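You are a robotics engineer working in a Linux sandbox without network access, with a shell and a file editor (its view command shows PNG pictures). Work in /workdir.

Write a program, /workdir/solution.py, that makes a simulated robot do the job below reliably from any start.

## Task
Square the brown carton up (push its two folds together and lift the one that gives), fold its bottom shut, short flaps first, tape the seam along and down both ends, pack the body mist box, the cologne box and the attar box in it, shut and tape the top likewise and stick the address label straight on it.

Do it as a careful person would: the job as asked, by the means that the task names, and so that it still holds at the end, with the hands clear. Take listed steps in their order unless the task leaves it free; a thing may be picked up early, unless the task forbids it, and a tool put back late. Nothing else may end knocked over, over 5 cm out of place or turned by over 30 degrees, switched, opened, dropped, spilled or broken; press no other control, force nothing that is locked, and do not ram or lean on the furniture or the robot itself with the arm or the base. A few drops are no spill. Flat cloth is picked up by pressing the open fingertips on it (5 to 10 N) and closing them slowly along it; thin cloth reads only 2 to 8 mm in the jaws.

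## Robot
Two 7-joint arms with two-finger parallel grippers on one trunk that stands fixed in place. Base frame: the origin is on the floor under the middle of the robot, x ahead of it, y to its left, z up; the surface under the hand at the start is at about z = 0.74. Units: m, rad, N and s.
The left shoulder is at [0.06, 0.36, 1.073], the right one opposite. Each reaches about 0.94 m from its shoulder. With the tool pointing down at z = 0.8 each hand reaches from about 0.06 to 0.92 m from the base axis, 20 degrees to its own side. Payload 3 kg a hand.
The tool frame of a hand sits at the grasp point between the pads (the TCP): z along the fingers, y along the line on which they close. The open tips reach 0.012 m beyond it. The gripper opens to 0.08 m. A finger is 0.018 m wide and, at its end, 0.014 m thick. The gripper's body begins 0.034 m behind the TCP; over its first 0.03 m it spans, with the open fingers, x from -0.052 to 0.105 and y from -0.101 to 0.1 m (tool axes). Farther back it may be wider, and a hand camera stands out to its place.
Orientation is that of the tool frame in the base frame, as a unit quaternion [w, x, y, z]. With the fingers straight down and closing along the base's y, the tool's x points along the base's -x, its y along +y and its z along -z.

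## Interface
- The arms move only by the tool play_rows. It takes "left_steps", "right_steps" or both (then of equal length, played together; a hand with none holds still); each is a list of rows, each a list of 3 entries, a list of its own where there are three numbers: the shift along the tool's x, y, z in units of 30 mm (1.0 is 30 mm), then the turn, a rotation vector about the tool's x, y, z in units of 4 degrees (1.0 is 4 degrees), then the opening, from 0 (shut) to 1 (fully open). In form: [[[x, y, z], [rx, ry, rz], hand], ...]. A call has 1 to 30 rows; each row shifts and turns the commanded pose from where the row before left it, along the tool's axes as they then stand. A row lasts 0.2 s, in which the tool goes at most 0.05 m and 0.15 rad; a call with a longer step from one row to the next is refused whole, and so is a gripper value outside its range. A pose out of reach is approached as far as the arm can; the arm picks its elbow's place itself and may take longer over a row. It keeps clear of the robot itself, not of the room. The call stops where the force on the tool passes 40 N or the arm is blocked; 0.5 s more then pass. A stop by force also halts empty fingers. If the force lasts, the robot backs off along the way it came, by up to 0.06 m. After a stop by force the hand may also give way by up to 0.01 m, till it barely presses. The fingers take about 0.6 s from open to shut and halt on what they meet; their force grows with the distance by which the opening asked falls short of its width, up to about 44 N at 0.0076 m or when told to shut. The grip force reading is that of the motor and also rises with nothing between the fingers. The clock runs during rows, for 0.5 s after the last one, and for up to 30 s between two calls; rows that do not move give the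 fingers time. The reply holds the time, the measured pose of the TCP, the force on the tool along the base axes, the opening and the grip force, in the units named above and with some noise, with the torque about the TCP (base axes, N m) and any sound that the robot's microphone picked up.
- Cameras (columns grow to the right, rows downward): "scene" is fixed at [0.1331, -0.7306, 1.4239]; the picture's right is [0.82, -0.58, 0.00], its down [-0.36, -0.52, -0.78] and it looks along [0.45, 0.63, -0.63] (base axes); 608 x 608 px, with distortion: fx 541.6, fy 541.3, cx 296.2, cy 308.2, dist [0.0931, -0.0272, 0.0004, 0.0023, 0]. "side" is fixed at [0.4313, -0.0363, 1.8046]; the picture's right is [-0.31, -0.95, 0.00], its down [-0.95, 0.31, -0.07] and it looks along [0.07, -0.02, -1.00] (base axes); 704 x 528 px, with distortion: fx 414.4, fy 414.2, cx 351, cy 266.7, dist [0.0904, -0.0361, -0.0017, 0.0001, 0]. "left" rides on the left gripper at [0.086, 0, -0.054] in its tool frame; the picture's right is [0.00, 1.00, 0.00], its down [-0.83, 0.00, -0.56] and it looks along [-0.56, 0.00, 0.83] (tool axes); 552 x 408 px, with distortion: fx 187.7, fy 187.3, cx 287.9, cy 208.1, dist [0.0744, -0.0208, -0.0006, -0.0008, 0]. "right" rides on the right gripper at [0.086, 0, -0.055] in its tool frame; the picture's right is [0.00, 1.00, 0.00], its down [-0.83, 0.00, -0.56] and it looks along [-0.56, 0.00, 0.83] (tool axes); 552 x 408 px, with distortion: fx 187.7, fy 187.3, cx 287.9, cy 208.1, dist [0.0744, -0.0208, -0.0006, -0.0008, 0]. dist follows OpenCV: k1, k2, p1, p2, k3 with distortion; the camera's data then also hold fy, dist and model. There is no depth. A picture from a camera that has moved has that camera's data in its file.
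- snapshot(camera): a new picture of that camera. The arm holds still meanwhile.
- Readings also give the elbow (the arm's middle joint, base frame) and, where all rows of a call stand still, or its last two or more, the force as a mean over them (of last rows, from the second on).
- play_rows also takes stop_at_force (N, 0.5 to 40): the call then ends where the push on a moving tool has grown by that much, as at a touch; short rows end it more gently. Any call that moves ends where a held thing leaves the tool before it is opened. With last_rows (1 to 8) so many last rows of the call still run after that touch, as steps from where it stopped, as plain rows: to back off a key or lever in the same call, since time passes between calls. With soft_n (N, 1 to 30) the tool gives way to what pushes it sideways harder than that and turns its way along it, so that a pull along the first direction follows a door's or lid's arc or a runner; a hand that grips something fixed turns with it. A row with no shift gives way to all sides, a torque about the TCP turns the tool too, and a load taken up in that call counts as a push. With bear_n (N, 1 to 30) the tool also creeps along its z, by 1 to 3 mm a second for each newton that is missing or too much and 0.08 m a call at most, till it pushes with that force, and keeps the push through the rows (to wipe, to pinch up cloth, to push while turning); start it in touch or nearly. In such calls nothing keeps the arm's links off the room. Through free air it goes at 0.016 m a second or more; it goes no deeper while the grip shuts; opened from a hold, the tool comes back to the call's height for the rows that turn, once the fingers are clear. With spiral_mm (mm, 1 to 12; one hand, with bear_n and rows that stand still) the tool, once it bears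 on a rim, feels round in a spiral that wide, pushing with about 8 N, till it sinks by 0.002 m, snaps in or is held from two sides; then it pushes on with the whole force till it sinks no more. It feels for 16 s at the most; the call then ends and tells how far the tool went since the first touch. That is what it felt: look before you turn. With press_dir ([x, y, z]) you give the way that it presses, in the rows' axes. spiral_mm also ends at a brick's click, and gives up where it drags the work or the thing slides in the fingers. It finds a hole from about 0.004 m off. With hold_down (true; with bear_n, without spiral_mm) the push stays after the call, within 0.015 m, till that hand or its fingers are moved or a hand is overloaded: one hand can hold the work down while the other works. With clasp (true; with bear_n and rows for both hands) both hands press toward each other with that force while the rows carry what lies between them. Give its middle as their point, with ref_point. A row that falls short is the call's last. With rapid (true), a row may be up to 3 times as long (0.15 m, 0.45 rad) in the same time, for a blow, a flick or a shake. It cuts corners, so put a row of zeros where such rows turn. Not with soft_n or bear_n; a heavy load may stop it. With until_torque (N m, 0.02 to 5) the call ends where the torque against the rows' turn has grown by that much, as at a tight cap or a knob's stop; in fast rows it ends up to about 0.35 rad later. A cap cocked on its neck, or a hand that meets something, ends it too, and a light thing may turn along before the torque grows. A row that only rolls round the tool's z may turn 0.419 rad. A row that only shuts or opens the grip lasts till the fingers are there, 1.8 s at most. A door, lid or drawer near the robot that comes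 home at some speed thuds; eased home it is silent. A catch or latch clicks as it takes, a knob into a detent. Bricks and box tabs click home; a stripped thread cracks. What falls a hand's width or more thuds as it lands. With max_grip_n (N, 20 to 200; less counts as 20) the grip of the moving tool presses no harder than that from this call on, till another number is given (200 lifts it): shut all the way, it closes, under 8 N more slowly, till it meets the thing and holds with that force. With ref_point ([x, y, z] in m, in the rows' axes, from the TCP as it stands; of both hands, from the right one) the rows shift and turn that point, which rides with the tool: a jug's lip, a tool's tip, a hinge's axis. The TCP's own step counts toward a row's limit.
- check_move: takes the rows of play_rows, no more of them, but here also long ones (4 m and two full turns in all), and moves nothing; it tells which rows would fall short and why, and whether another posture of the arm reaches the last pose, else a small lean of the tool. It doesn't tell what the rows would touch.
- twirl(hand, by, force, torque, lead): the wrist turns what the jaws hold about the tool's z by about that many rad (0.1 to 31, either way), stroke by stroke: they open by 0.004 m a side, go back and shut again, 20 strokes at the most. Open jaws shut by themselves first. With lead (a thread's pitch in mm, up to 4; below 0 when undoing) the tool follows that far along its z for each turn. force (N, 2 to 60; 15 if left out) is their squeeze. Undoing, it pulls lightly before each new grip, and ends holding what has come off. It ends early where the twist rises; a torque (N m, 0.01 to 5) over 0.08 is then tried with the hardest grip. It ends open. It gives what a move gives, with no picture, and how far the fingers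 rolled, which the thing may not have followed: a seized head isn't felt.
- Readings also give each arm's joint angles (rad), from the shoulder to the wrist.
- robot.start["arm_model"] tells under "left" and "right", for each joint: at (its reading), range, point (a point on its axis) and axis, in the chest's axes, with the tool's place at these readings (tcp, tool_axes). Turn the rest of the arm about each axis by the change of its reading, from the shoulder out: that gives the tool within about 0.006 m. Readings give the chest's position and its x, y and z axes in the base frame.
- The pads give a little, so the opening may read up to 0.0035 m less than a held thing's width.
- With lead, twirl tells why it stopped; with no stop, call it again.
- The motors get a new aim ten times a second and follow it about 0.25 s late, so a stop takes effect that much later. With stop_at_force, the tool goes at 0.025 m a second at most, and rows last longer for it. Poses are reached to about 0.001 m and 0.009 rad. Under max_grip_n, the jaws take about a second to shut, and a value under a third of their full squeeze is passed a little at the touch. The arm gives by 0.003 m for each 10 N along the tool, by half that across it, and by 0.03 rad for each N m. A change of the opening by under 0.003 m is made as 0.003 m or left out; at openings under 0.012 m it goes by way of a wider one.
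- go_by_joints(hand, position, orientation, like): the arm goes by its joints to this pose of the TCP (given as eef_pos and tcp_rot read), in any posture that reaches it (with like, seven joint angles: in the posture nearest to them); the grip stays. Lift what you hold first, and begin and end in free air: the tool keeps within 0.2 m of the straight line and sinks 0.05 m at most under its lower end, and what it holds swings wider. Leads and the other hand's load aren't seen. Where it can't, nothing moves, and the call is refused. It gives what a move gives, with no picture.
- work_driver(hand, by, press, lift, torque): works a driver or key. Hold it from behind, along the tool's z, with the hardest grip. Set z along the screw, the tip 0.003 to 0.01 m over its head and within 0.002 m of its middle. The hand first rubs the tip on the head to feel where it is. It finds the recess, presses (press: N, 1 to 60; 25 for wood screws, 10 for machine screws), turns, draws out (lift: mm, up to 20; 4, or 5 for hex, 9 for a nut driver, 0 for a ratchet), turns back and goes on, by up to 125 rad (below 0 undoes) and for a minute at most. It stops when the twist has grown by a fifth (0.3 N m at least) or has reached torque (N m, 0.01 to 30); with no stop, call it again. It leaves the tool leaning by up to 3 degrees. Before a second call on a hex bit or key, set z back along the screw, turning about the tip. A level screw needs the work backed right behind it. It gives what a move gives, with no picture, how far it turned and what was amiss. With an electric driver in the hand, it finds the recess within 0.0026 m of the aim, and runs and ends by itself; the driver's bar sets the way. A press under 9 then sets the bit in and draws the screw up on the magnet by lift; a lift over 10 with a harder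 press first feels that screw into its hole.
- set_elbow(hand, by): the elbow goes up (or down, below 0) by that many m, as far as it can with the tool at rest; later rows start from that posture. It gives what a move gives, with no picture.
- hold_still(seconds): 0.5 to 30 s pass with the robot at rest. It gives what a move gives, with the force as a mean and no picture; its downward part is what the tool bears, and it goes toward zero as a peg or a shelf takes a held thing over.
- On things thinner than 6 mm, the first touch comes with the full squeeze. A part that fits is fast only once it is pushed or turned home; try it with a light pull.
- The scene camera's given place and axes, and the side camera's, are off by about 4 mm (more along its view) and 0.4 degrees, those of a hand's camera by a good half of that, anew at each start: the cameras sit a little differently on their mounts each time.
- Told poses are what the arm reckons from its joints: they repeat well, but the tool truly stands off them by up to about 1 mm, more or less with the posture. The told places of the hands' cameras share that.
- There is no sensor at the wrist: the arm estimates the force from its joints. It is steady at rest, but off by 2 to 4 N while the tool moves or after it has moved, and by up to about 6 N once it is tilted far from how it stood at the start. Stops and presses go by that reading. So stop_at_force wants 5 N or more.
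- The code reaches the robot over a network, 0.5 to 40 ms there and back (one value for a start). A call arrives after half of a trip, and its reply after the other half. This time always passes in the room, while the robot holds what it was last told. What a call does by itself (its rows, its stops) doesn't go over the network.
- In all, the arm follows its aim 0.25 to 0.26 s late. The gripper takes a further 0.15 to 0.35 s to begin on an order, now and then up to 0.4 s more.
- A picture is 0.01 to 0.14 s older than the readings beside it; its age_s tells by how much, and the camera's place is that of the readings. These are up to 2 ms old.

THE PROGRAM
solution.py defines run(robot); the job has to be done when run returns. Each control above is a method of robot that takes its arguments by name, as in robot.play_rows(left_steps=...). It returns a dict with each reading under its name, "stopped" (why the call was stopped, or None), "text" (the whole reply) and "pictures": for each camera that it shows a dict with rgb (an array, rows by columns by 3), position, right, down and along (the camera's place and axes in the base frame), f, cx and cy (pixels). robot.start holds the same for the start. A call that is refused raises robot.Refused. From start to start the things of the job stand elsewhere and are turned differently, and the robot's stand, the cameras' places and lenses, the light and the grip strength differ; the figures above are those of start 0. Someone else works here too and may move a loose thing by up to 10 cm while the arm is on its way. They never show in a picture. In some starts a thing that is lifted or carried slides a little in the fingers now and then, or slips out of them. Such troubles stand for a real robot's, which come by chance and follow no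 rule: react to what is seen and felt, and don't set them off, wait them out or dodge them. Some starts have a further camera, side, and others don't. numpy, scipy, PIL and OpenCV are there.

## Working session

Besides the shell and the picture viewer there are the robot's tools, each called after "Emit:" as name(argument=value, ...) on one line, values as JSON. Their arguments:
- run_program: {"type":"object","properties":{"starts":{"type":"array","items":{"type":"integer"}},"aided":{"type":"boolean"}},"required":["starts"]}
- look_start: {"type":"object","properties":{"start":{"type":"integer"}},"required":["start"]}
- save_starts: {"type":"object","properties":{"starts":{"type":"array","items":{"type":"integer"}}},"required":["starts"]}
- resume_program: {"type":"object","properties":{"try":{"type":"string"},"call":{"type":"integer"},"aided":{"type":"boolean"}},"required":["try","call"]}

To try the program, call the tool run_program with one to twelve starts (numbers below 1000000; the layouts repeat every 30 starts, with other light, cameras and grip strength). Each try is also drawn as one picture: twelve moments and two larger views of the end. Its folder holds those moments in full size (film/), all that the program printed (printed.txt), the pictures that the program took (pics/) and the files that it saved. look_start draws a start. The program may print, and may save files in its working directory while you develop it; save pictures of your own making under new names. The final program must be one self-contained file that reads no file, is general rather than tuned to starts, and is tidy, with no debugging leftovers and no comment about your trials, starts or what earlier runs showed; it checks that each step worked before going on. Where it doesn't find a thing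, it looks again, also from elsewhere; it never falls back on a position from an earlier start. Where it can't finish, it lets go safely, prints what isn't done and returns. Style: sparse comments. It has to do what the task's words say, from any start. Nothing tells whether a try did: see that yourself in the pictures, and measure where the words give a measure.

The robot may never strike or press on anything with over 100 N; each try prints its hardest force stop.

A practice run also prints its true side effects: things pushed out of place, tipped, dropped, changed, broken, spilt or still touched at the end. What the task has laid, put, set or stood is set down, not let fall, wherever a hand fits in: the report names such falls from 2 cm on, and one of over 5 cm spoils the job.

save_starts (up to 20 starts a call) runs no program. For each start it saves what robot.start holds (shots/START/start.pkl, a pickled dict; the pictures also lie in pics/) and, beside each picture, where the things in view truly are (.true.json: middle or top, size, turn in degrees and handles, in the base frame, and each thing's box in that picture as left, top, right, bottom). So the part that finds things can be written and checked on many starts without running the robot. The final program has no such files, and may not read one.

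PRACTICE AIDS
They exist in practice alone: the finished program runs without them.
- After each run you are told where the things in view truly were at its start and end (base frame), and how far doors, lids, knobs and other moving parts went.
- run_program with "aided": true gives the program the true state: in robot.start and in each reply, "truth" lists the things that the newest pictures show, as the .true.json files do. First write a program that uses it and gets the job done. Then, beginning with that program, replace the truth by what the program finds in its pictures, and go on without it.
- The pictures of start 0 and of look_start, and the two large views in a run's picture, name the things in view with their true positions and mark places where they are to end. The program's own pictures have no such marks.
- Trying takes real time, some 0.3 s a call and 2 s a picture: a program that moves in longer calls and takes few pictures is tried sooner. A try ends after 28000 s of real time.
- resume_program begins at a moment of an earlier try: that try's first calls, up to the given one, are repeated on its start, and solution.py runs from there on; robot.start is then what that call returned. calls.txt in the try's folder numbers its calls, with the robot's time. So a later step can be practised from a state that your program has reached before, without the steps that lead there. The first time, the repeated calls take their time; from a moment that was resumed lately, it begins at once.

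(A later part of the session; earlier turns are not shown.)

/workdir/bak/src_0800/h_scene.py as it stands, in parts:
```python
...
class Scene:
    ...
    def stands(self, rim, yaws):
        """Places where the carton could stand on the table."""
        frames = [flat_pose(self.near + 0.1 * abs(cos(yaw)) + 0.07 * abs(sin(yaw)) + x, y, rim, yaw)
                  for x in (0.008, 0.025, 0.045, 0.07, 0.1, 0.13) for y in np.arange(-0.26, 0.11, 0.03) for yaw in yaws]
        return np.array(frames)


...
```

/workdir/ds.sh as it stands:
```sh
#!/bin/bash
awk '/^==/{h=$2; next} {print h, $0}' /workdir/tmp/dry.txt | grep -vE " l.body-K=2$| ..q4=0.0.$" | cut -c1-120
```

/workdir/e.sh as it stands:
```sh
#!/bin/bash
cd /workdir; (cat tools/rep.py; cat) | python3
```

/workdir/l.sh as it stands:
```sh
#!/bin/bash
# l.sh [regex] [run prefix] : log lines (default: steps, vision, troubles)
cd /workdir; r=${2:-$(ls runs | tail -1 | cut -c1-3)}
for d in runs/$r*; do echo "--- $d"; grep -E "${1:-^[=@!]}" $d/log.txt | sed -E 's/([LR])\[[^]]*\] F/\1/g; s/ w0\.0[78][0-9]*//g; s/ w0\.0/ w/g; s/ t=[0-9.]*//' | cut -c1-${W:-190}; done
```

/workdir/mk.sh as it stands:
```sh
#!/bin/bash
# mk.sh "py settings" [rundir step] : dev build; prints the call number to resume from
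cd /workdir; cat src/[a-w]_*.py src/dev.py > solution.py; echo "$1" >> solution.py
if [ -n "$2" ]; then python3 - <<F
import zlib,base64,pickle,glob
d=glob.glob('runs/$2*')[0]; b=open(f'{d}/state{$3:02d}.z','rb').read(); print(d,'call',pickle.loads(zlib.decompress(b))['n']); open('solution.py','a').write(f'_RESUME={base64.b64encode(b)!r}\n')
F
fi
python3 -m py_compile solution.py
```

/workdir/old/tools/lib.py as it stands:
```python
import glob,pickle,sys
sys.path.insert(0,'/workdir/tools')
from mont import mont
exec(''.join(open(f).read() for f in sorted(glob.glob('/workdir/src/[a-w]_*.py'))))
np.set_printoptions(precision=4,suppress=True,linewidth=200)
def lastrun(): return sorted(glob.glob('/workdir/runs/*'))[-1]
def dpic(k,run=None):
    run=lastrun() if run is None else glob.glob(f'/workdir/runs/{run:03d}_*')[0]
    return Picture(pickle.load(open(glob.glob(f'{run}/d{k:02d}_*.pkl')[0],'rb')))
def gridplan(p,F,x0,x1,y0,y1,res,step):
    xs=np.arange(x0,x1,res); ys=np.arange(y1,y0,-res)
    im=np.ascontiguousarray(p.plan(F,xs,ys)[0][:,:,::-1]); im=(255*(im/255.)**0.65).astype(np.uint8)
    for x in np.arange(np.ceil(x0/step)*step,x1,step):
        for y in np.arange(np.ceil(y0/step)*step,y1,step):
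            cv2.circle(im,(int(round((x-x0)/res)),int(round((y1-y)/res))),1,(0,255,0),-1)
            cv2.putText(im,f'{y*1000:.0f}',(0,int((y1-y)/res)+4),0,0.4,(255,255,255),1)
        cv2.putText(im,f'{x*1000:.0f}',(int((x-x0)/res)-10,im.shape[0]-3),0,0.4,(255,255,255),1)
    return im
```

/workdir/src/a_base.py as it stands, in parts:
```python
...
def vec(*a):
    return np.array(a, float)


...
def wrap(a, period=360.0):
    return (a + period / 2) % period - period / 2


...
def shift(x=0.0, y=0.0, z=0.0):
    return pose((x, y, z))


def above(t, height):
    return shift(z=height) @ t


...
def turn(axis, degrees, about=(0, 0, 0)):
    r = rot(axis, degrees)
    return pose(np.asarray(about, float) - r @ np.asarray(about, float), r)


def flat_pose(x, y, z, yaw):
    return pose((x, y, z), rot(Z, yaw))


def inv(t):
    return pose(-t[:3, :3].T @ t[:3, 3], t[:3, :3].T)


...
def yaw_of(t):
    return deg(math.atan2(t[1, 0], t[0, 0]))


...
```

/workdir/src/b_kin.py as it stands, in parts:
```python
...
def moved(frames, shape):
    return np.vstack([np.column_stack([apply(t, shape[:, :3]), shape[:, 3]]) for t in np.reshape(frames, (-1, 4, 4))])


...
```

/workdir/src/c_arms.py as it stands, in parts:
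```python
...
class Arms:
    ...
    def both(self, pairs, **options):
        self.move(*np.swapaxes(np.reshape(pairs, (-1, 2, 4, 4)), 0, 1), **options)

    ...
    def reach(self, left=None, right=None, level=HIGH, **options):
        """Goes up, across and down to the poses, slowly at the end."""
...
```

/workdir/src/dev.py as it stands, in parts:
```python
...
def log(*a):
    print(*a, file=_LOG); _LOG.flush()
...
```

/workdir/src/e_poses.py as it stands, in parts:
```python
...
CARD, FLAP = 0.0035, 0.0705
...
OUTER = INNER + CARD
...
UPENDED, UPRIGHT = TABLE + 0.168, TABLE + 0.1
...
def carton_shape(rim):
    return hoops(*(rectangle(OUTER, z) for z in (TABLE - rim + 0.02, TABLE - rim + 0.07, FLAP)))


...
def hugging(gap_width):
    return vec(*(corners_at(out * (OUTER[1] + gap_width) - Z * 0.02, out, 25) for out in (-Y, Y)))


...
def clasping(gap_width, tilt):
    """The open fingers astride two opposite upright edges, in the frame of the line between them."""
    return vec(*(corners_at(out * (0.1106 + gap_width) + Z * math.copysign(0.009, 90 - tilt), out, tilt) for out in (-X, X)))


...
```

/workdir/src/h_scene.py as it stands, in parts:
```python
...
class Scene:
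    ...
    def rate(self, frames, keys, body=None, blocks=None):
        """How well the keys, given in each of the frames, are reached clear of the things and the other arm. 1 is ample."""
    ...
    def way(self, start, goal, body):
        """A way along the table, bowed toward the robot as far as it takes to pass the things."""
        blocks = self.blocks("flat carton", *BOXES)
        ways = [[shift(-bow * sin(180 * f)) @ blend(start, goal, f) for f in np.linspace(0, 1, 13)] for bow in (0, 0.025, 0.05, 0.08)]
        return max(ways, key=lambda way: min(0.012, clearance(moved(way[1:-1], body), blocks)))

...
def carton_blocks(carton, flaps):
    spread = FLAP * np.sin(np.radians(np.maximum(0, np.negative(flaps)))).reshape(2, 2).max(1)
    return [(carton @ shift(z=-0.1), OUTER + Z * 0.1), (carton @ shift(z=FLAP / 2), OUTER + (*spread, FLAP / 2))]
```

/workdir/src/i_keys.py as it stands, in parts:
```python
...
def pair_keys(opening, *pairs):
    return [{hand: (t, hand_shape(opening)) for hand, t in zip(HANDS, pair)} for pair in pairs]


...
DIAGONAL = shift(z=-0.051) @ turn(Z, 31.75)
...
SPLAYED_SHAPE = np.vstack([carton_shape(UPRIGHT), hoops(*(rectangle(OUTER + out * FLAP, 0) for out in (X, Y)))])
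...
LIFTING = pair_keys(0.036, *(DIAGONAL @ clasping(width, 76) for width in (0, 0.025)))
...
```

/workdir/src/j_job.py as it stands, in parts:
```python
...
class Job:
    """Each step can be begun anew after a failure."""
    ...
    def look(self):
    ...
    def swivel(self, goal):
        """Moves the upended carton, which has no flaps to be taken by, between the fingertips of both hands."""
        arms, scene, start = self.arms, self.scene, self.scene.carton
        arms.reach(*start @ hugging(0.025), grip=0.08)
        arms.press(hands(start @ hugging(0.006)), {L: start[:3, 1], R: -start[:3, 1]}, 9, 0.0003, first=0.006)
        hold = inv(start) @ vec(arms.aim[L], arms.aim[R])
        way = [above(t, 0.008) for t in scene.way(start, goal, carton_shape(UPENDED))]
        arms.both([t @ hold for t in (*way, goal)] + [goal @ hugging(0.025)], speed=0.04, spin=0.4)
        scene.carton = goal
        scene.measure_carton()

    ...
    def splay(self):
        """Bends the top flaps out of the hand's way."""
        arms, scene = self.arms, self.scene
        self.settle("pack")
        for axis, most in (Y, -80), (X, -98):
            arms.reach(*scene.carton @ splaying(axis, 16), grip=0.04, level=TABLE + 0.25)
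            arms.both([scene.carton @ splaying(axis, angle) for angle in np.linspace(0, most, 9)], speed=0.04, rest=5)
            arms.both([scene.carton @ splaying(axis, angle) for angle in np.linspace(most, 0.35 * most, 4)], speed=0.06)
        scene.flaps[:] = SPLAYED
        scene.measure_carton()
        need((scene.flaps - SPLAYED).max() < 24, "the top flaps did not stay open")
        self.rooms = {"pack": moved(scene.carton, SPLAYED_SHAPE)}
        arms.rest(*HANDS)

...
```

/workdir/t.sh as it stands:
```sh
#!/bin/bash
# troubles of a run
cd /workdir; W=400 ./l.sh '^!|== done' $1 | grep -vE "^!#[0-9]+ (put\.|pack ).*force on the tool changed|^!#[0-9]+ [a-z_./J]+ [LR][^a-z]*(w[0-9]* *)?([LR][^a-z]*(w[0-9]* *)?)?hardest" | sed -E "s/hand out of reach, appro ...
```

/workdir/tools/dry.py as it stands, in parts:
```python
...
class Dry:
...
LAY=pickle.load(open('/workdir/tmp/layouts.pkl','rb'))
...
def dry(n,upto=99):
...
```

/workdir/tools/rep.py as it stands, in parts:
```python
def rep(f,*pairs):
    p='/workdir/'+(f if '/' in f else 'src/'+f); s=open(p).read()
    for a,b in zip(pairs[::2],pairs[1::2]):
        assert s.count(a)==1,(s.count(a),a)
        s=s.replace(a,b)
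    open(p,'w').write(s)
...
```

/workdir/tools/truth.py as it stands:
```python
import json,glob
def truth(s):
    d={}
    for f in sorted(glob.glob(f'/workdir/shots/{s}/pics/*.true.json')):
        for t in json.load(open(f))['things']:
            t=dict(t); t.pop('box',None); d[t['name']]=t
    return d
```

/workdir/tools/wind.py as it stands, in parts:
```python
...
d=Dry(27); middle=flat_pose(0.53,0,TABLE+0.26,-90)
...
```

View /workdir/runs/069_start56/film.png

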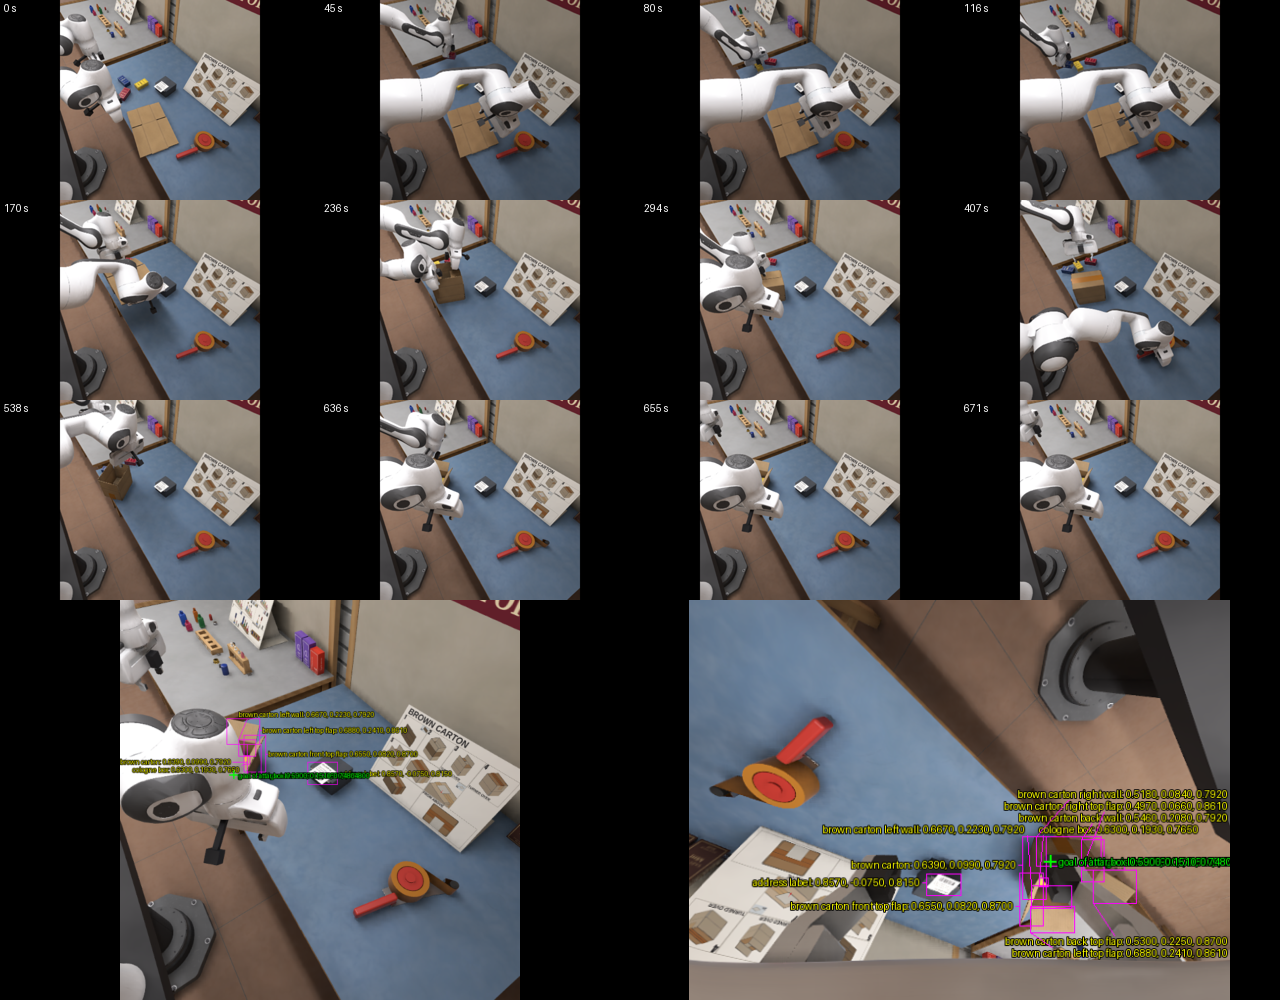

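```bash
cd /workdir && cat > tmp/hook.py <<'E'
arms, scene = job.arms, job.scene
start = flat_pose(0.651,0.031,UPENDED,156); goal = job.stands['erect']
hold = inv(start) @ vec(arms.aim[L], arms.aim[R])
hold = vec(shift(y=0.002)@hold[0], shift(y=-0.002)@hold[1])
for t in [above(t, 0.008) for t in scene.way(start, goal, carton_shape(UPENDED))]:
    arms.both(t @ hold, speed=0.04, spin=0.4); c=spy.truth['brown carton']
    log('@rel', (inv(t) @ flat_pose(*c['centre'], c['yaw']) @ shift(y=0.0717))[:3,3], wrap(c['yaw']-yaw_of(t)), c)
E
./mk.sh "_UPTO=0; _HOOK=$(python3 -c "print(repr(open('tmp/hook.py').read()+'raise SystemExit'))")" 069_start56 4
```

```text
runs/069_start56 call 238
```

Emit:
resume_program(try="runs/069_start56", call=249, aided=true)

```text
start 56: the program ran to its end; ended at 466 s after 13 calls; force stops 0; side effects: wk carton is still touched; wk carton back is still touched; picture: runs/070_start56/film.png
truly, at the start (base frame, m): brown carton middle [0.655, -0.212, 0.742], turned -102.0 degrees; body mist box middle [0.61, 0.053, 0.758], turned -56.0 degrees; brown carton inside top [0.612, -0.203, 0.813], turned -102.0 degrees; cologne box middle [0.767, 0.071, 0.758], turned -84.0 degrees; attar box middle [0.665, 0.176, 0.758], turned -170.0 degrees; address label middle [0.857, -0.075, 0.815], turned -80.0 degrees; brown carton back bottom flap middle [0.542, -0.331, 0.751], turned to 0.0 degrees (shut 90.0, open 0.0); brown carton front bottom flap middle [0.571, -0.194, 0.742], turned to 0.0 degrees (shut 90.0, open 0.0); brown carton left bottom flap middle [0.581, -0.166, 0.748], turned to 0.0 degrees (shut 90.0, open 0.0); brown carton right bottom flap middle [0.54, -0.362, 0.744], turned to -0.0 degrees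 (shut 90.0, open 0.0); brown carton back wall middle [0.626, -0.349, 0.751], turned to 178.0 degrees (shut 90.0, open 0.0); brown carton left wall middle [0.661, -0.183, 0.748], turned to 2.0 degrees (shut 90.0, open 0.0); brown carton right wall middle [0.62, -0.379, 0.744], turned to 2.0 degrees (shut 90.0, open 0.0); brown carton back top flap middle [0.711, -0.367, 0.751], turned to 0.0 degrees (shut 90.0, open 0.0); brown carton left top flap middle [0.742, -0.2, 0.748], turned to 0.0 degrees (shut 90.0, open 0.0); brown carton front top flap middle [0.74, -0.23, 0.742], turned to 0.0 degrees (shut 90.0, open 0.0)
truly, at the end (base frame, m): brown carton middle [0.562, -0.071, 0.861], turned -128.0 degrees; body mist box middle [0.82, 0.363, 0.758], turned -135.0 degrees; brown carton inside top [0.619, -0.115, 0.906], turned -128.0 degrees; cologne box middle [0.7, 0.364, 0.758], turned 180.0 degrees; attar box middle [0.609, 0.363, 0.758], turned -135.0 degrees; address label middle [0.857, -0.075, 0.815], turned -80.0 degrees; brown carton back wall middle [0.68, -0.154, 0.861], turned to 87.4 degrees (shut 90.0, open 0.0); brown carton front bottom flap middle [0.591, -0.093, 0.912], turned to 90.3 degrees (shut 90.0, open 0.0); brown carton back bottom flap middle [0.651, -0.132, 0.912], turned to 90.3 degrees (shut 90.0, open 0.0); brown carton left bottom flap middle [0.663, -0.061, 0.908], turned to 89.9 degrees (shut 90.0, open 0.0); brown carton left wall middle [0.684, -0.032, 0.861], turned to 92.6 degrees (shut 90.0, open 0.0); brown carton right bottom flap middle [0.579, -0.164, 0.908], turned to 89.9 degrees (shut 90.0, open 0.0); brown carton front top flap middle [0.563, -0.071, 0.775], turned to 1.1 degrees (shut 90.0, open 0.0); brown carton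 back top flap middle [0.679, -0.154, 0.775], turned to 0.3 degrees (shut 90.0, open 0.0); brown carton left top flap middle [0.684, -0.032, 0.779], turned to 0.0 degrees (shut 90.0, open 0.0); brown carton right wall middle [0.559, -0.193, 0.861], turned to 92.6 degrees (shut 90.0, open 0.0)
truly, parts that move: brown carton back bottom flap turns from 90 (shut) to 0 (open) degrees: 0 at the start, -1.2 to 90.4 on the way, 90.3 at the end; brown carton front bottom flap turns from 90 (shut) to 0 (open) degrees: 0 at the start, -1.2 to 90.3 on the way, 90.3 at the end; brown carton left bottom flap turns from 90 (shut) to 0 (open) degrees: 0 at the start, 0 to 153.2 on the way, 89.9 at the end; brown carton right bottom flap turns from 90 (shut) to 0 (open) degrees: -0 at the start, -0.1 to 153.7 on the way, 89.9 at the end; brown carton back wall turns from 90 (shut) to 0 (open) degrees: 178 at the start, 45 to 178 on the way, 87.4 at the end; brown carton left wall turns from 90 (shut) to 0 (open) degrees: 2 at the start, 2 to 135 on the way, 92.6 at the end; brown carton right wall turns from 90 (shut) to 0 (open) degrees: 2 at the start, 2 to 135 on the way, 92.6 at the end; brown carton back top flap turns from 90 (shut) to 0 (open) degrees: 0 at the start, 0 to 7.8 on the way, 0.3 at the end
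```

```bash
cd /workdir && cut -c1-200 runs/070*/log.txt
```

```text
#239  t=453.3 L[0.6871,0.1125,0.9031] F[7,13,0] w0.0796 R[0.619,-0.046,0.9015] F[-6,-13,-1] w0.08 | carton=[678,100,861]y156t90
@rel [ 0.0034 -0.0023 -0.055 ] 0.0 {'name': 'brown carton', 'centre': [0.678, 0.1, 0.861], 'size': [0.2, 0.101, 0.004], 'yaw': 156.0, 'tilt': 90, 'foot_top_z': [0.811, 0.912]}
#240  t=454.2 L[0.6772,0.1072,0.9031] F[4,14,0] w0.0796 R[0.6277,-0.0581,0.9022] F[-5,-10,-1] w0.08 | carton=[662,96,861]y163t90
@rel [ 0.0111 -0.0024 -0.055 ] 0.6666666666666572 {'name': 'brown carton', 'centre': [0.662, 0.096, 0.861], 'size': [0.2, 0.101, 0.004], 'yaw': 163.0, 'tilt': 90, 'foot_top_z': [0.811, 0.912]}
#241  t=455.2 L[0.6676,0.0997,0.9036] F[3,13,0] w0.0796 R[0.6374,-0.0701,0.9026] F[-2,-12,-2] w0.08 | carton=[644,89,862]y169t90
@rel [ 0.0213 -0.002  -0.054 ] 0.3333333333333428 {'name': 'brown carton', 'centre': [0.644, 0.089, 0.862], 'size': [0.2, 0.101, 0.004], 'yaw': 169.0, 'tilt': 90, 'foot_top_z': [0.811, 0.912]}
#242  t=456.1 L[0.657,0.0921,0.9031] F[3,13,0] w0.0796 R[0.6466,-0.0802,0.9029] F[-1,-12,-3] w0.08 | carton=[628,79,861]y175t90
@rel [ 0.0292 -0.0018 -0.055 ] 0.0 {'name': 'brown carton', 'centre': [0.628, 0.079, 0.861], 'size': [0.2, 0.101, 0.004], 'yaw': 175.0, 'tilt': 90, 'foot_top_z': [0.811, 0.912]}
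#243  t=457.2 L[0.6467,0.082,0.9024] F[0,12,-1] w0.0796 R[0.6551,-0.0904,0.9022] F[0,-11,-1] w0.08 | carton=[612,66,861]y-178t90
@rel [ 0.0361 -0.0012 -0.055 ] 0.6666666666666856 {'name': 'brown carton', 'centre': [0.612, 0.066, 0.861], 'size': [0.2, 0.101, 0.004], 'yaw': -178.0, 'tilt': 90, 'foot_top_z': [0.811, 0.912]}
#244  t=458.2 L[0.636,0.0715,0.9032] F[0,11,0] w0.0796 R[0.6648,-0.0988,0.9028] F[0,-9,-2] w0.08 | carton=[599,51,861]y-172t90
@rel [ 0.0418 -0.0008 -0.055 ] 0.3333333333333428 {'name': 'brown carton', 'centre': [0.599, 0.051, 0.861], 'size': [0.2, 0.101, 0.004], 'yaw': -172.0, 'tilt': 90, 'foot_top_z': [0.811, 0.912]}
#245  t=459.2 L[0.6262,0.0594,0.9039] F[-2,11,0] w0.0796 R[0.6736,-0.1066,0.9033] F[4,-9,-2] w0.08 | carton=[588,34,861]y-166t90
@rel [ 0.0464 -0.0001 -0.055 ] 0.0 {'name': 'brown carton', 'centre': [0.588, 0.034, 0.861], 'size': [0.2, 0.101, 0.004], 'yaw': -166.0, 'tilt': 90, 'foot_top_z': [0.811, 0.912]}
#246  t=460.2 L[0.6164,0.0468,0.9029] F[-2,9,1] w0.0796 R[0.6833,-0.1124,0.9026] F[3,-10,-1] w0.08 | carton=[578,16,861]y-159t90
@rel [ 0.0496 -0.0001 -0.055 ] 0.6666666666666572 {'name': 'brown carton', 'centre': [0.578, 0.016, 0.861], 'size': [0.2, 0.101, 0.004], 'yaw': -159.0, 'tilt': 90, 'foot_top_z': [0.811, 0.912]}
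#247  t=461.1 L[0.6072,0.033,0.9037] F[-3,10,0] w0.0796 R[0.6912,-0.1178,0.9029] F[5,-9,-2] w0.08 | carton=[571,-2,861]y-153t90
@rel [ 0.0519 -0.0005 -0.055 ] 0.3333333333333428 {'name': 'brown carton', 'centre': [0.571, -0.002, 0.861], 'size': [0.2, 0.101, 0.004], 'yaw': -153.0, 'tilt': 90, 'foot_top_z': [0.811, 0.912]}
#248  t=462.2 L[0.5976,0.0184,0.9028] F[-4,8,0] w0.0796 R[0.6989,-0.1217,0.9033] F[5,-8,-2] w0.08 | carton=[567,-19,861]y-147t90
@rel [ 0.0515 -0.0014 -0.055 ] 0.0 {'name': 'brown carton', 'centre': [0.567, -0.019, 0.861], 'size': [0.2, 0.101, 0.004], 'yaw': -147.0, 'tilt': 90, 'foot_top_z': [0.811, 0.912]}
#249  t=463.4 L[0.5894,0.0029,0.9036] F[-4,8,0] w0.0796 R[0.7054,-0.125,0.9036] F[6,-7,-3] w0.08 | carton=[564,-37,861]y-141t90
@rel [ 0.0514 -0.0017 -0.055 ] -0.3333333333333144 {'name': 'brown carton', 'centre': [0.564, -0.037, 0.861], 'size': [0.2, 0.101, 0.004], 'yaw': -141.0, 'tilt': 90, 'foot_top_z': [0.811, 0.912]}
#250  t=464.5 L[0.583,-0.0133,0.9037] F[-4,5,0] w0.0796 R[0.7123,-0.1274,0.904] F[5,-5,-2] w0.08 | carton=[563,-55,861]y-134t90
@rel [ 0.049  -0.0014 -0.055 ] 0.3333333333333428 {'name': 'brown carton', 'centre': [0.563, -0.055, 0.861], 'size': [0.2, 0.101, 0.004], 'yaw': -134.0, 'tilt': 90, 'foot_top_z': [0.811, 0.912]}
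#251  t=465.7 L[0.5757,-0.0303,0.9037] F[-5,4,-1] w0.0796 R[0.7176,-0.1289,0.9033] F[5,-4,-2] w0.08 | carton=[562,-71,861]y-128t90
@rel [ 0.0469 -0.003  -0.055 ] 0.0 {'name': 'brown carton', 'centre': [0.562, -0.071, 0.861], 'size': [0.2, 0.101, 0.004], 'yaw': -128.0, 'tilt': 90, 'foot_top_z': [0.811, 0.912]}
```

```bash
cd /workdir && cat > tmp/pm.py <<'E'
import sys; __name__='x'; exec(open('/workdir/tools/dry.py').read())
n=26; LAYOUT=LAY[n]; d=Dry(n); job=Job(d); d.job=job; d.step=0; job.look(); sc=job.scene
way=sc.way(job.stands['bottom'],job.stands['erect'],carton_shape(UPENDED))
for tilt in (10,20,30,40):
    print(tilt, sc.rate(way,pair_keys(0.036,*(above(DIAGONAL,0.02)@clasping(w,tilt) for w in (0,0.025)))).round(1))
E
OMP_NUM_THREADS=1 python3 tmp/pm.py; cat tmp/dry.txt | wc
```

```text
10 [-1.  -1.  -0.7  0.2  0.8  1.   1.   1.   1.   1.   1.   1.   1. ]
20 [-1.  -1.  -1.  -1.  -0.7  0.5  1.   1.   1.   1.   1.   1.   1. ]
30 [-1.  -1.  -1.  -1.  -1.  -1.   0.5  1.   1.   1.   1.   1.   1. ]
40 [-1.  -1.  -1.  -1.  -1.  -1.  -0.6  0.9  1.   1.   1.   1.   1. ]
     50     460    5510
```

```bash
cd /workdir && cat > tmp/pm.py <<'E'
import sys; __name__='x'; exec(open('/workdir/tools/dry.py').read())
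n=26; LAYOUT=LAY[n]; d=Dry(n); job=Job(d); d.job=job; d.step=0; job.look(); sc=job.scene
way=sc.way(job.stands['bottom'],job.stands['erect'],carton_shape(UPENDED))
for tilt in (10,20,30,40):
    print(tilt, sc.rate(way,pair_keys(0.036,*(shift(z=-0.03)@turn(Z,148.25)@clasping(w,tilt) for w in (0,0.025)))).round(1))
print(sc.rate(way,LIFTING).round(1))
E
OMP_NUM_THREADS=1 python3 tmp/pm.py; grep == tmp/dry.txt | cut -c1-170; ./ds.sh | grep -vE "JUMP=-[0-9]+$|ARMS=[4-8]$"
```

```text
10 [ 1.   1.   1.   0.4 -0.4 -1.  -1.  -1.  -1.  -1.  -1.  -1.  -1. ]
20 [ 1.   0.8 -0.1 -1.  -1.  -1.  -1.  -1.  -1.  -1.  -1.  -1.  -1. ]
30 [ 1.  -0.1 -1.  -1.  -1.  -1.  -1.  -1.  -1.  -1.  -1.  -1.  -1. ]
40 [ 0.4 -1.  -1.  -1.  -1.  -1.  -1.  -1.  -1.  -1.  -1.  -1.  -1. ]
[-1. -1. -1. -1. -1. -1. -1. -1. -0.  1.  1.  1.  1.]
== 0 near 0.27 t=869 calls=429 pics=63 jumps=29 cpu=26 b(0.46,-0.02,-149)0.9 e(0.46,-0.02,-144)1.0 p(0.52,0.07,-149)1.0 t(0.50,0.10,-176)1.0 t(0.48,0.07,-84)1.0
== 1 near 0.27 t=866 calls=425 pics=63 jumps=26 cpu=25 b(0.43,0.02,-144)0.8 e(0.42,0.03,-144)1.0 p(0.49,0.10,-144)1.0 t(0.50,0.16,-181)1.0 t(0.48,0.12,-84)1.0
== 2 near 0.23 t=840 calls=416 pics=61 jumps=24 cpu=33 b(0.42,0.04,-144)0.6 e(0.42,0.04,-144)1.0 p(0.48,0.10,-147)1.0 t(0.44,0.10,-163)0.9 t(0.44,0.07,-84)1.0
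== 3 near 0.22 t=841 calls=419 pics=61 jumps=33 cpu=31 b(0.42,0.04,-144)0.7 e(0.42,0.04,-144)1.0 p(0.47,0.09,-147)1.0 t(0.44,0.10,-160)0.9 t(0.43,0.07,-81)1.0
== 4 near 0.27 t=865 calls=424 pics=63 jumps=30 cpu=29 b(0.42,0.03,-144)0.8 e(0.41,0.03,-139)1.0 p(0.50,0.13,-141)1.0 t(0.49,0.18,-181)1.0 t(0.46,0.09,-84)1.0
== 5 near 0.23 t=877 calls=432 pics=63 jumps=31 cpu=30 b(0.42,-0.03,-144)0.5 e(0.38,0.06,-128)1.0 p(0.48,0.19,-152)0.8 t(0.45,0.21,-176)0.8 t(0.42,0.05,-81)1.0
== 6 near 0.32 t=840 calls=419 pics=63 jumps=25 cpu=23 b(0.49,-0.07,-152)0.8 e(0.49,-0.06,-144)1.0 p(0.53,0.07,-149)1.0 t(0.54,0.07,-181)1.0 t(0.53,0.07,-84)1.0
== 7 near 0.23 t=850 calls=419 pics=61 jumps=27 cpu=25 b(0.43,0.02,-144)0.8 e(0.43,0.02,-144)1.0 p(0.48,0.07,-149)1.0 t(0.47,0.09,-168)0.9 t(0.44,0.07,-84)1.0
== 8 near 0.33 t=839 calls=419 pics=63 jumps=24 cpu=25 b(0.48,-0.05,-152)0.8 e(0.48,-0.05,-144)1.0 p(0.50,0.07,-149)1.0 t(0.46,0.09,-165)0.9 t(0.51,0.07,-84)1.0
== 9 near 0.37 t=848 calls=420 pics=63 jumps=20 cpu=24 b(0.50,-0.08,-157)0.9 e(0.51,-0.08,-144)1.0 p(0.53,0.07,-149)1.0 t(0.53,0.08,-179)1.0 t(0.53,0.07,-84)1.0
== 10 near 0.22 t=844 calls=420 pics=61 jumps=27 cpu=24 b(0.43,0.01,-144)0.8 e(0.43,0.01,-144)1.0 p(0.47,0.07,-149)1.0 t(0.46,0.09,-165)0.9 t(0.44,0.07,-79)1.0
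== 11 near 0.28 t=835 calls=415 pics=63 jumps=22 cpu=24 b(0.47,-0.04,-149)0.8 e(0.50,-0.08,-144)1.0 p(0.50,0.12,-141)1.0 t(0.49,0.17,-179)0.9 t(0.49,0.12,-84)1.0
== 12 near 0.22 t=846 calls=420 pics=61 jumps=29 cpu=24 b(0.43,0.01,-144)0.8 e(0.43,0.01,-144)1.0 p(0.47,0.07,-149)1.0 t(0.46,0.09,-168)0.9 t(0.43,0.07,-84)1.0
== 13 near 0.27 t=869 calls=432 pics=63 jumps=32 cpu=25 b(0.45,-0.00,-147)0.9 e(0.45,-0.00,-141)1.0 p(0.52,0.07,-149)1.0 t(0.50,0.10,-176)1.0 t(0.48,0.07,-84)1.0
== 14 near 0.22 t=858 calls=426 pics=61 jumps=35 cpu=24 b(0.43,0.01,-144)0.8 e(0.43,0.01,-144)1.0 p(0.44,0.07,-141)0.7 t(0.42,0.17,-163)0.5 t(0.44,0.07,-76)1.0
== 15 near 0.22 t=868 calls=430 pics=63 jumps=31 cpu=25 b(0.42,0.03,-144)0.9 e(0.42,0.03,-139)1.0 p(0.47,0.09,-147)1.0 t(0.45,0.10,-163)0.9 t(0.45,0.08,-73)1.0
== 16 near 0.33 t=846 calls=420 pics=63 jumps=21 cpu=24 b(0.48,-0.05,-152)0.8 e(0.48,-0.05,-144)1.0 p(0.56,0.06,-149)1.0 t(0.56,0.05,-184)1.0 t(0.54,0.06,-84)1.0
== 17 near 0.23 t=851 calls=422 pics=61 jumps=30 cpu=25 b(0.46,-0.02,-147)0.8 e(0.47,-0.02,-144)1.0 p(0.48,0.05,-152)1.0 t(0.47,0.09,-168)0.9 t(0.44,0.05,-84)1.0
== 18 near 0.22 t=868 calls=430 pics=63 jumps=31 cpu=25 b(0.41,0.03,-144)0.7 e(0.41,0.03,-136)1.0 p(0.47,0.10,-149)1.0 t(0.44,0.10,-160)0.9 t(0.43,0.07,-81)1.0
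== 19 near 0.22 t=879 calls=433 pics=63 jumps=35 cpu=24 b(0.34,-0.12,-120)0.4 e(0.40,0.03,-120)1.0 p(0.47,0.15,-152)0.8 t(0.45,0.18,-179)0.8 t(0.40,0.03,-81)1.0
== 20 near 0.28 t=845 calls=420 pics=63 jumps=25 cpu=24 b(0.47,-0.03,-149)0.8 e(0.47,-0.03,-144)1.0 p(0.53,0.07,-149)1.0 t(0.51,0.09,-176)1.0 t(0.49,0.07,-84)1.0
== 21 near 0.33 t=848 calls=418 pics=63 jumps=19 cpu=25 b(0.48,-0.05,-152)0.8 e(0.48,-0.05,-144)1.0 p(0.48,0.07,-149)1.0 t(0.45,0.21,-176)0.8 t(0.49,0.07,-84)1.0
== 22 near 0.23 t=853 calls=428 pics=63 jumps=29 cpu=25 b(0.47,-0.04,-149)0.8 e(0.45,-0.00,-123)1.0 p(0.48,0.10,-144)1.0 t(0.45,0.10,-163)0.9 t(0.44,0.08,-79)1.0
== 23 near 0.23 t=851 calls=425 pics=63 jumps=26 cpu=25 b(0.47,-0.04,-149)0.8 e(0.46,-0.03,-112)1.0 p(0.48,0.10,-144)1.0 t(0.45,0.10,-163)0.9 t(0.44,0.08,-79)1.0
== 24 near 0.22 t=846 calls=418 pics=61 jumps=28 cpu=25 b(0.43,0.01,-144)0.8 e(0.43,0.01,-144)1.0 p(0.47,0.07,-149)1.0 t(0.46,0.09,-165)0.9 t(0.43,0.07,-81)1.0
== 25 near 0.27 t=863 calls=427 pics=63 jumps=28 cpu=26 b(0.46,-0.02,-149)0.8 e(0.46,-0.02,-115)1.0 p(0.50,0.12,-141)1.0 t(0.49,0.18,-181)1.0 t(0.48,0.11,-84)1.0
== 26 near 0.53 t=868 calls=428 pics=65 jumps=25 cpu=25 b(0.65,0.04,-200)0.7 e(0.65,-0.08,-128)1.0 p(0.60,0.14,-139)1.0 t(0.60,-0.08,-200)0.6 t(0.60,-0.08,-84)1.0
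== 27 near 0.27 t=858 calls=423 pics=63 jumps=24 cpu=28 b(0.46,-0.02,-149)0.8 e(0.45,-0.01,-123)1.0 p(0.49,0.10,-144)1.0 t(0.49,0.18,-181)1.0 t(0.48,0.10,-84)1.0
== 28 near 0.38 t=843 calls=419 pics=63 jumps=25 cpu=26 b(0.51,-0.10,-157)0.8 e(0.51,-0.10,-144)1.0 p(0.55,0.06,-149)1.0 t(0.51,0.10,-179)1.0 t(0.56,0.06,-84)1.0
== 29 near 0.33 t=840 calls=418 pics=63 jumps=23 cpu=25 b(0.48,-0.05,-152)0.8 e(0.48,-0.05,-139)1.0 p(0.56,0.06,-149)1.0 t(0.54,0.07,-181)1.0 t(0.54,0.06,-84)1.0
12   1.squeeze:419<erect r.cam-tape=8
```

```bash
cd /workdir && ./e.sh <<'E'
rep('j_job.py','arms.reach(*start @ hugging(0.025), grip=0.08)','arms.reach(*start @ hugging(0.025), grip=0.04)',
'''        self.rooms = {"pack": moved(scene.carton, SPLAYED_SHAPE)}
''','''        self.stands["pack"], self.rooms = scene.carton, {"pack": moved(scene.carton, SPLAYED_SHAPE)}
''')
rep('h_scene.py','''    return [(carton @ shift(z=-0.1), OUTER + Z * 0.1), (carton @ shift(z=FLAP / 2), OUTER + (*spread, FLAP / 2))]
''','''    tops = [(carton @ shift(z=FLAP / 2), OUTER + (*spread * part, FLAP / 2)) for part in (vec(1, 0.3), vec(0.3, 1))]
    return [(carton @ shift(z=-0.1), OUTER + Z * 0.1), *tops]
''')
E
./mk.sh "_FAILS=6; _PEEK=(8,11)" 069_start56 4
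```

```text
runs/069_start56 call 238
```

Emit:
resume_program(try="runs/069_start56", call=238, aided=true)

```text
start 56: the program ran to its end; ended at 1040 s after 327 calls; force stops 0; side effects: none; picture: runs/071_start56/film.png
truly, at the start (base frame, m): brown carton middle [0.655, -0.212, 0.742], turned -102.0 degrees; body mist box middle [0.61, 0.053, 0.758], turned -56.0 degrees; brown carton inside top [0.612, -0.203, 0.813], turned -102.0 degrees; cologne box middle [0.767, 0.071, 0.758], turned -84.0 degrees; attar box middle [0.665, 0.176, 0.758], turned -170.0 degrees; address label middle [0.857, -0.075, 0.815], turned -80.0 degrees; brown carton back bottom flap middle [0.542, -0.331, 0.751], turned to 0.0 degrees (shut 90.0, open 0.0); brown carton front bottom flap middle [0.571, -0.194, 0.742], turned to 0.0 degrees (shut 90.0, open 0.0); brown carton left bottom flap middle [0.581, -0.166, 0.748], turned to 0.0 degrees (shut 90.0, open 0.0); brown carton right bottom flap middle [0.54, -0.362, 0.744], turned to -0.0 degrees (shut 90.0, open 0.0); brown carton back wall middle [0.626, -0.349, 0.751], turned to 178.0 degrees (shut 90.0, open 0.0); brown carton left wall middle [0.661, -0.183, 0.748], turned to 2.0 degrees (shut 90.0, open 0.0); brown carton right wall middle [0.62, -0.379, 0.744], turned to 2.0 degrees (shut 90.0, open 0.0); brown carton back top flap middle [0.711, -0.367, 0.751], turned to 0.0 degrees (shut 90.0, open 0.0); brown carton left top flap middle [0.742, -0.2, 0.748], turned to 0.0 degrees (shut 90.0, open 0.0); brown carton front top flap middle [0.74, -0.23, 0.742], turned to 0.0 degrees (shut 90.0, open 0.0)
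truly, at the end (base frame, m): brown carton middle [0.576, -0.148, 0.792], turned 160.0 degrees; body mist box middle [0.551, -0.055, 0.765], turned 158.0 degrees; brown carton inside top [0.601, -0.08, 0.748], turned 160.0 degrees; cologne box middle [0.653, -0.098, 0.765], turned 165.0 degrees; attar box middle [0.603, -0.071, 0.761], turned 160.0 degrees; address label middle [0.591, -0.112, 0.845], turned -113.0 degrees; brown carton front top flap middle [0.589, -0.114, 0.843], turned to 90.3 degrees (shut 90.0, open 0.0); brown carton right top flap middle [0.539, -0.058, 0.839], turned to 89.9 degrees (shut 90.0, open 0.0); brown carton left top flap middle [0.664, -0.103, 0.839], turned to 89.9 degrees (shut 90.0, open 0.0); brown carton back top flap middle [0.614, -0.047, 0.843], turned to 90.3 degrees (shut 90.0, open 0.0); brown carton right wall middle [0.506, -0.046, 0.792], turned to 90.1 degrees (shut 90.0, open 0.0); brown carton front bottom flap middle [0.589, -0.114, 0.742], turned to 90.0 degrees (shut 90.0, open 0.0); brown carton left wall middle [0.697, -0.115, 0.792], turned to 90.1 degrees (shut 90.0, open 0.0)
truly, parts that move: brown carton back bottom flap turns from 90 (shut) to 0 (open) degrees: 0 at the start, -1.2 to 90.4 on the way, 90 at the end; brown carton front bottom flap turns from 90 (shut) to 0 (open) degrees: 0 at the start, -1.2 to 90.3 on the way, 90 at the end; brown carton left bottom flap turns from 90 (shut) to 0 (open) degrees: 0 at the start, 0 to 153.2 on the way, 89.7 at the end; brown carton right bottom flap turns from 90 (shut) to 0 (open) degrees: -0 at the start, -0.1 to 153.7 on the way, 89.8 at the end; brown carton back wall turns from 90 (shut) to 0 (open) degrees: 178 at the start, 45 to 178 on the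 way, 89.9 at the end; brown carton left wall turns from 90 (shut) to 0 (open) degrees: 2 at the start, 2 to 135 on the way, 90.1 at the end; brown carton right wall turns from 90 (shut) to 0 (open) degrees: 2 at the start, 2 to 135 on the way, 90.1 at the end; brown carton back top flap turns from 90 (shut) to 0 (open) degrees: 0 at the start, -78 to 90.3 on the way, 90.3 at the end
```

```bash
cd /workdir && ./t.sh 071;  grep -E "^@|^==" runs/071_start56/log.txt | cut -c1-150 | tail -32
```

```text
--- runs/071_start56
== done real 1305
@carton 10 s0.27 0.65 0.07 (0.595,0.153,-138) err -0,0,-0.7 skew -2 [-52, -49, -39, -42]
== 6 packing the body mist box call 303 real 691
@see body mist box s0.72 1.00 1.00 0.99 0.10 (0.821,0.364,-45) err 1,1,0.2
@still_there 12 body mist box left 1.00 True
@is_packed 13 body mist box True
== 7 packing the cologne box call 322 real 721
@see cologne box s0.63 0.96 0.93 0.93 0.41 (0.700,0.365,-90) err -0,1,-0.2
@still_there 15 cologne box left 0.97 True
@is_packed 16 cologne box True
== 8 packing the attar box call 343 real 755
@see attar box s0.70 0.54 0.62 0.73 0.34 (0.608,0.364,-46) err -1,1,-0.9
@still_there 18 attar box left 0.94 True
@is_packed 19 attar box True
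== 9 folding the short top flaps call 365 real 785
@carton 22 s0.25 0.75 0.07 (0.594,0.154,-138) err -1,2,-0.7 skew -2 [-51, -49, -38, -42]
@carton 24 s0.30 0.83 0.83 (0.594,0.154,-137) err -1,2,0.2 skew -3 [79, 78, -38, -42]
@carton 26 s0.38 0.88 0.88 (0.595,0.157,-137) err -1,1,-0.1 skew -1 [78, 78, 1, -3]
== 10 shutting and taping the top call 387 real 833
@carton 28 s0.38 0.86 0.86 (0.595,0.157,-137) err -1,2,-0.2 skew -1 [79, 78, 1, -2]
@carton 30 s0.35 0.88 0.88 (0.600,-0.079,159) err 1,1,-0.6 skew 1 [81, 77, -1, -3]
@carton 32 s0.44 0.80 0.75 (0.600,-0.081,158) err 0,-1,-2.2 skew 1 [86, 80, 47, 45]
@carton 34 s0.49 0.78 0.73 (0.602,-0.077,159) err 2,3,-0.6 skew 1 [84, 88, 93, 91]
@see tape gun s0.92 0.91 (0.818,-0.542,-11) err 1,2,0.0
@still_there 36 tape gun right 0.91 True
@is_taped 38 True
== 11 sticking the label on call 500 real 1172
@carton 40 s0.48 0.84 0.84 (0.602,-0.079,159) err 2,1,-1.2 skew 1 [82, 80, 85, 84]
@see_label 41 None
@see label s0.91 1.00 (0.857,-0.074,-80) err -0,1,0.3
@see_label 43 0.91 (-0.001,-0.001,4)
@see_label 44 1.00 (-0.000,0.002,-2)
== done real 1305
```

```bash
cd /workdir && cp -r src bak/src_071 && ./mk.sh "_FAILS=10; _PEEK=(3,11)"
```

```text
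(no output)
```

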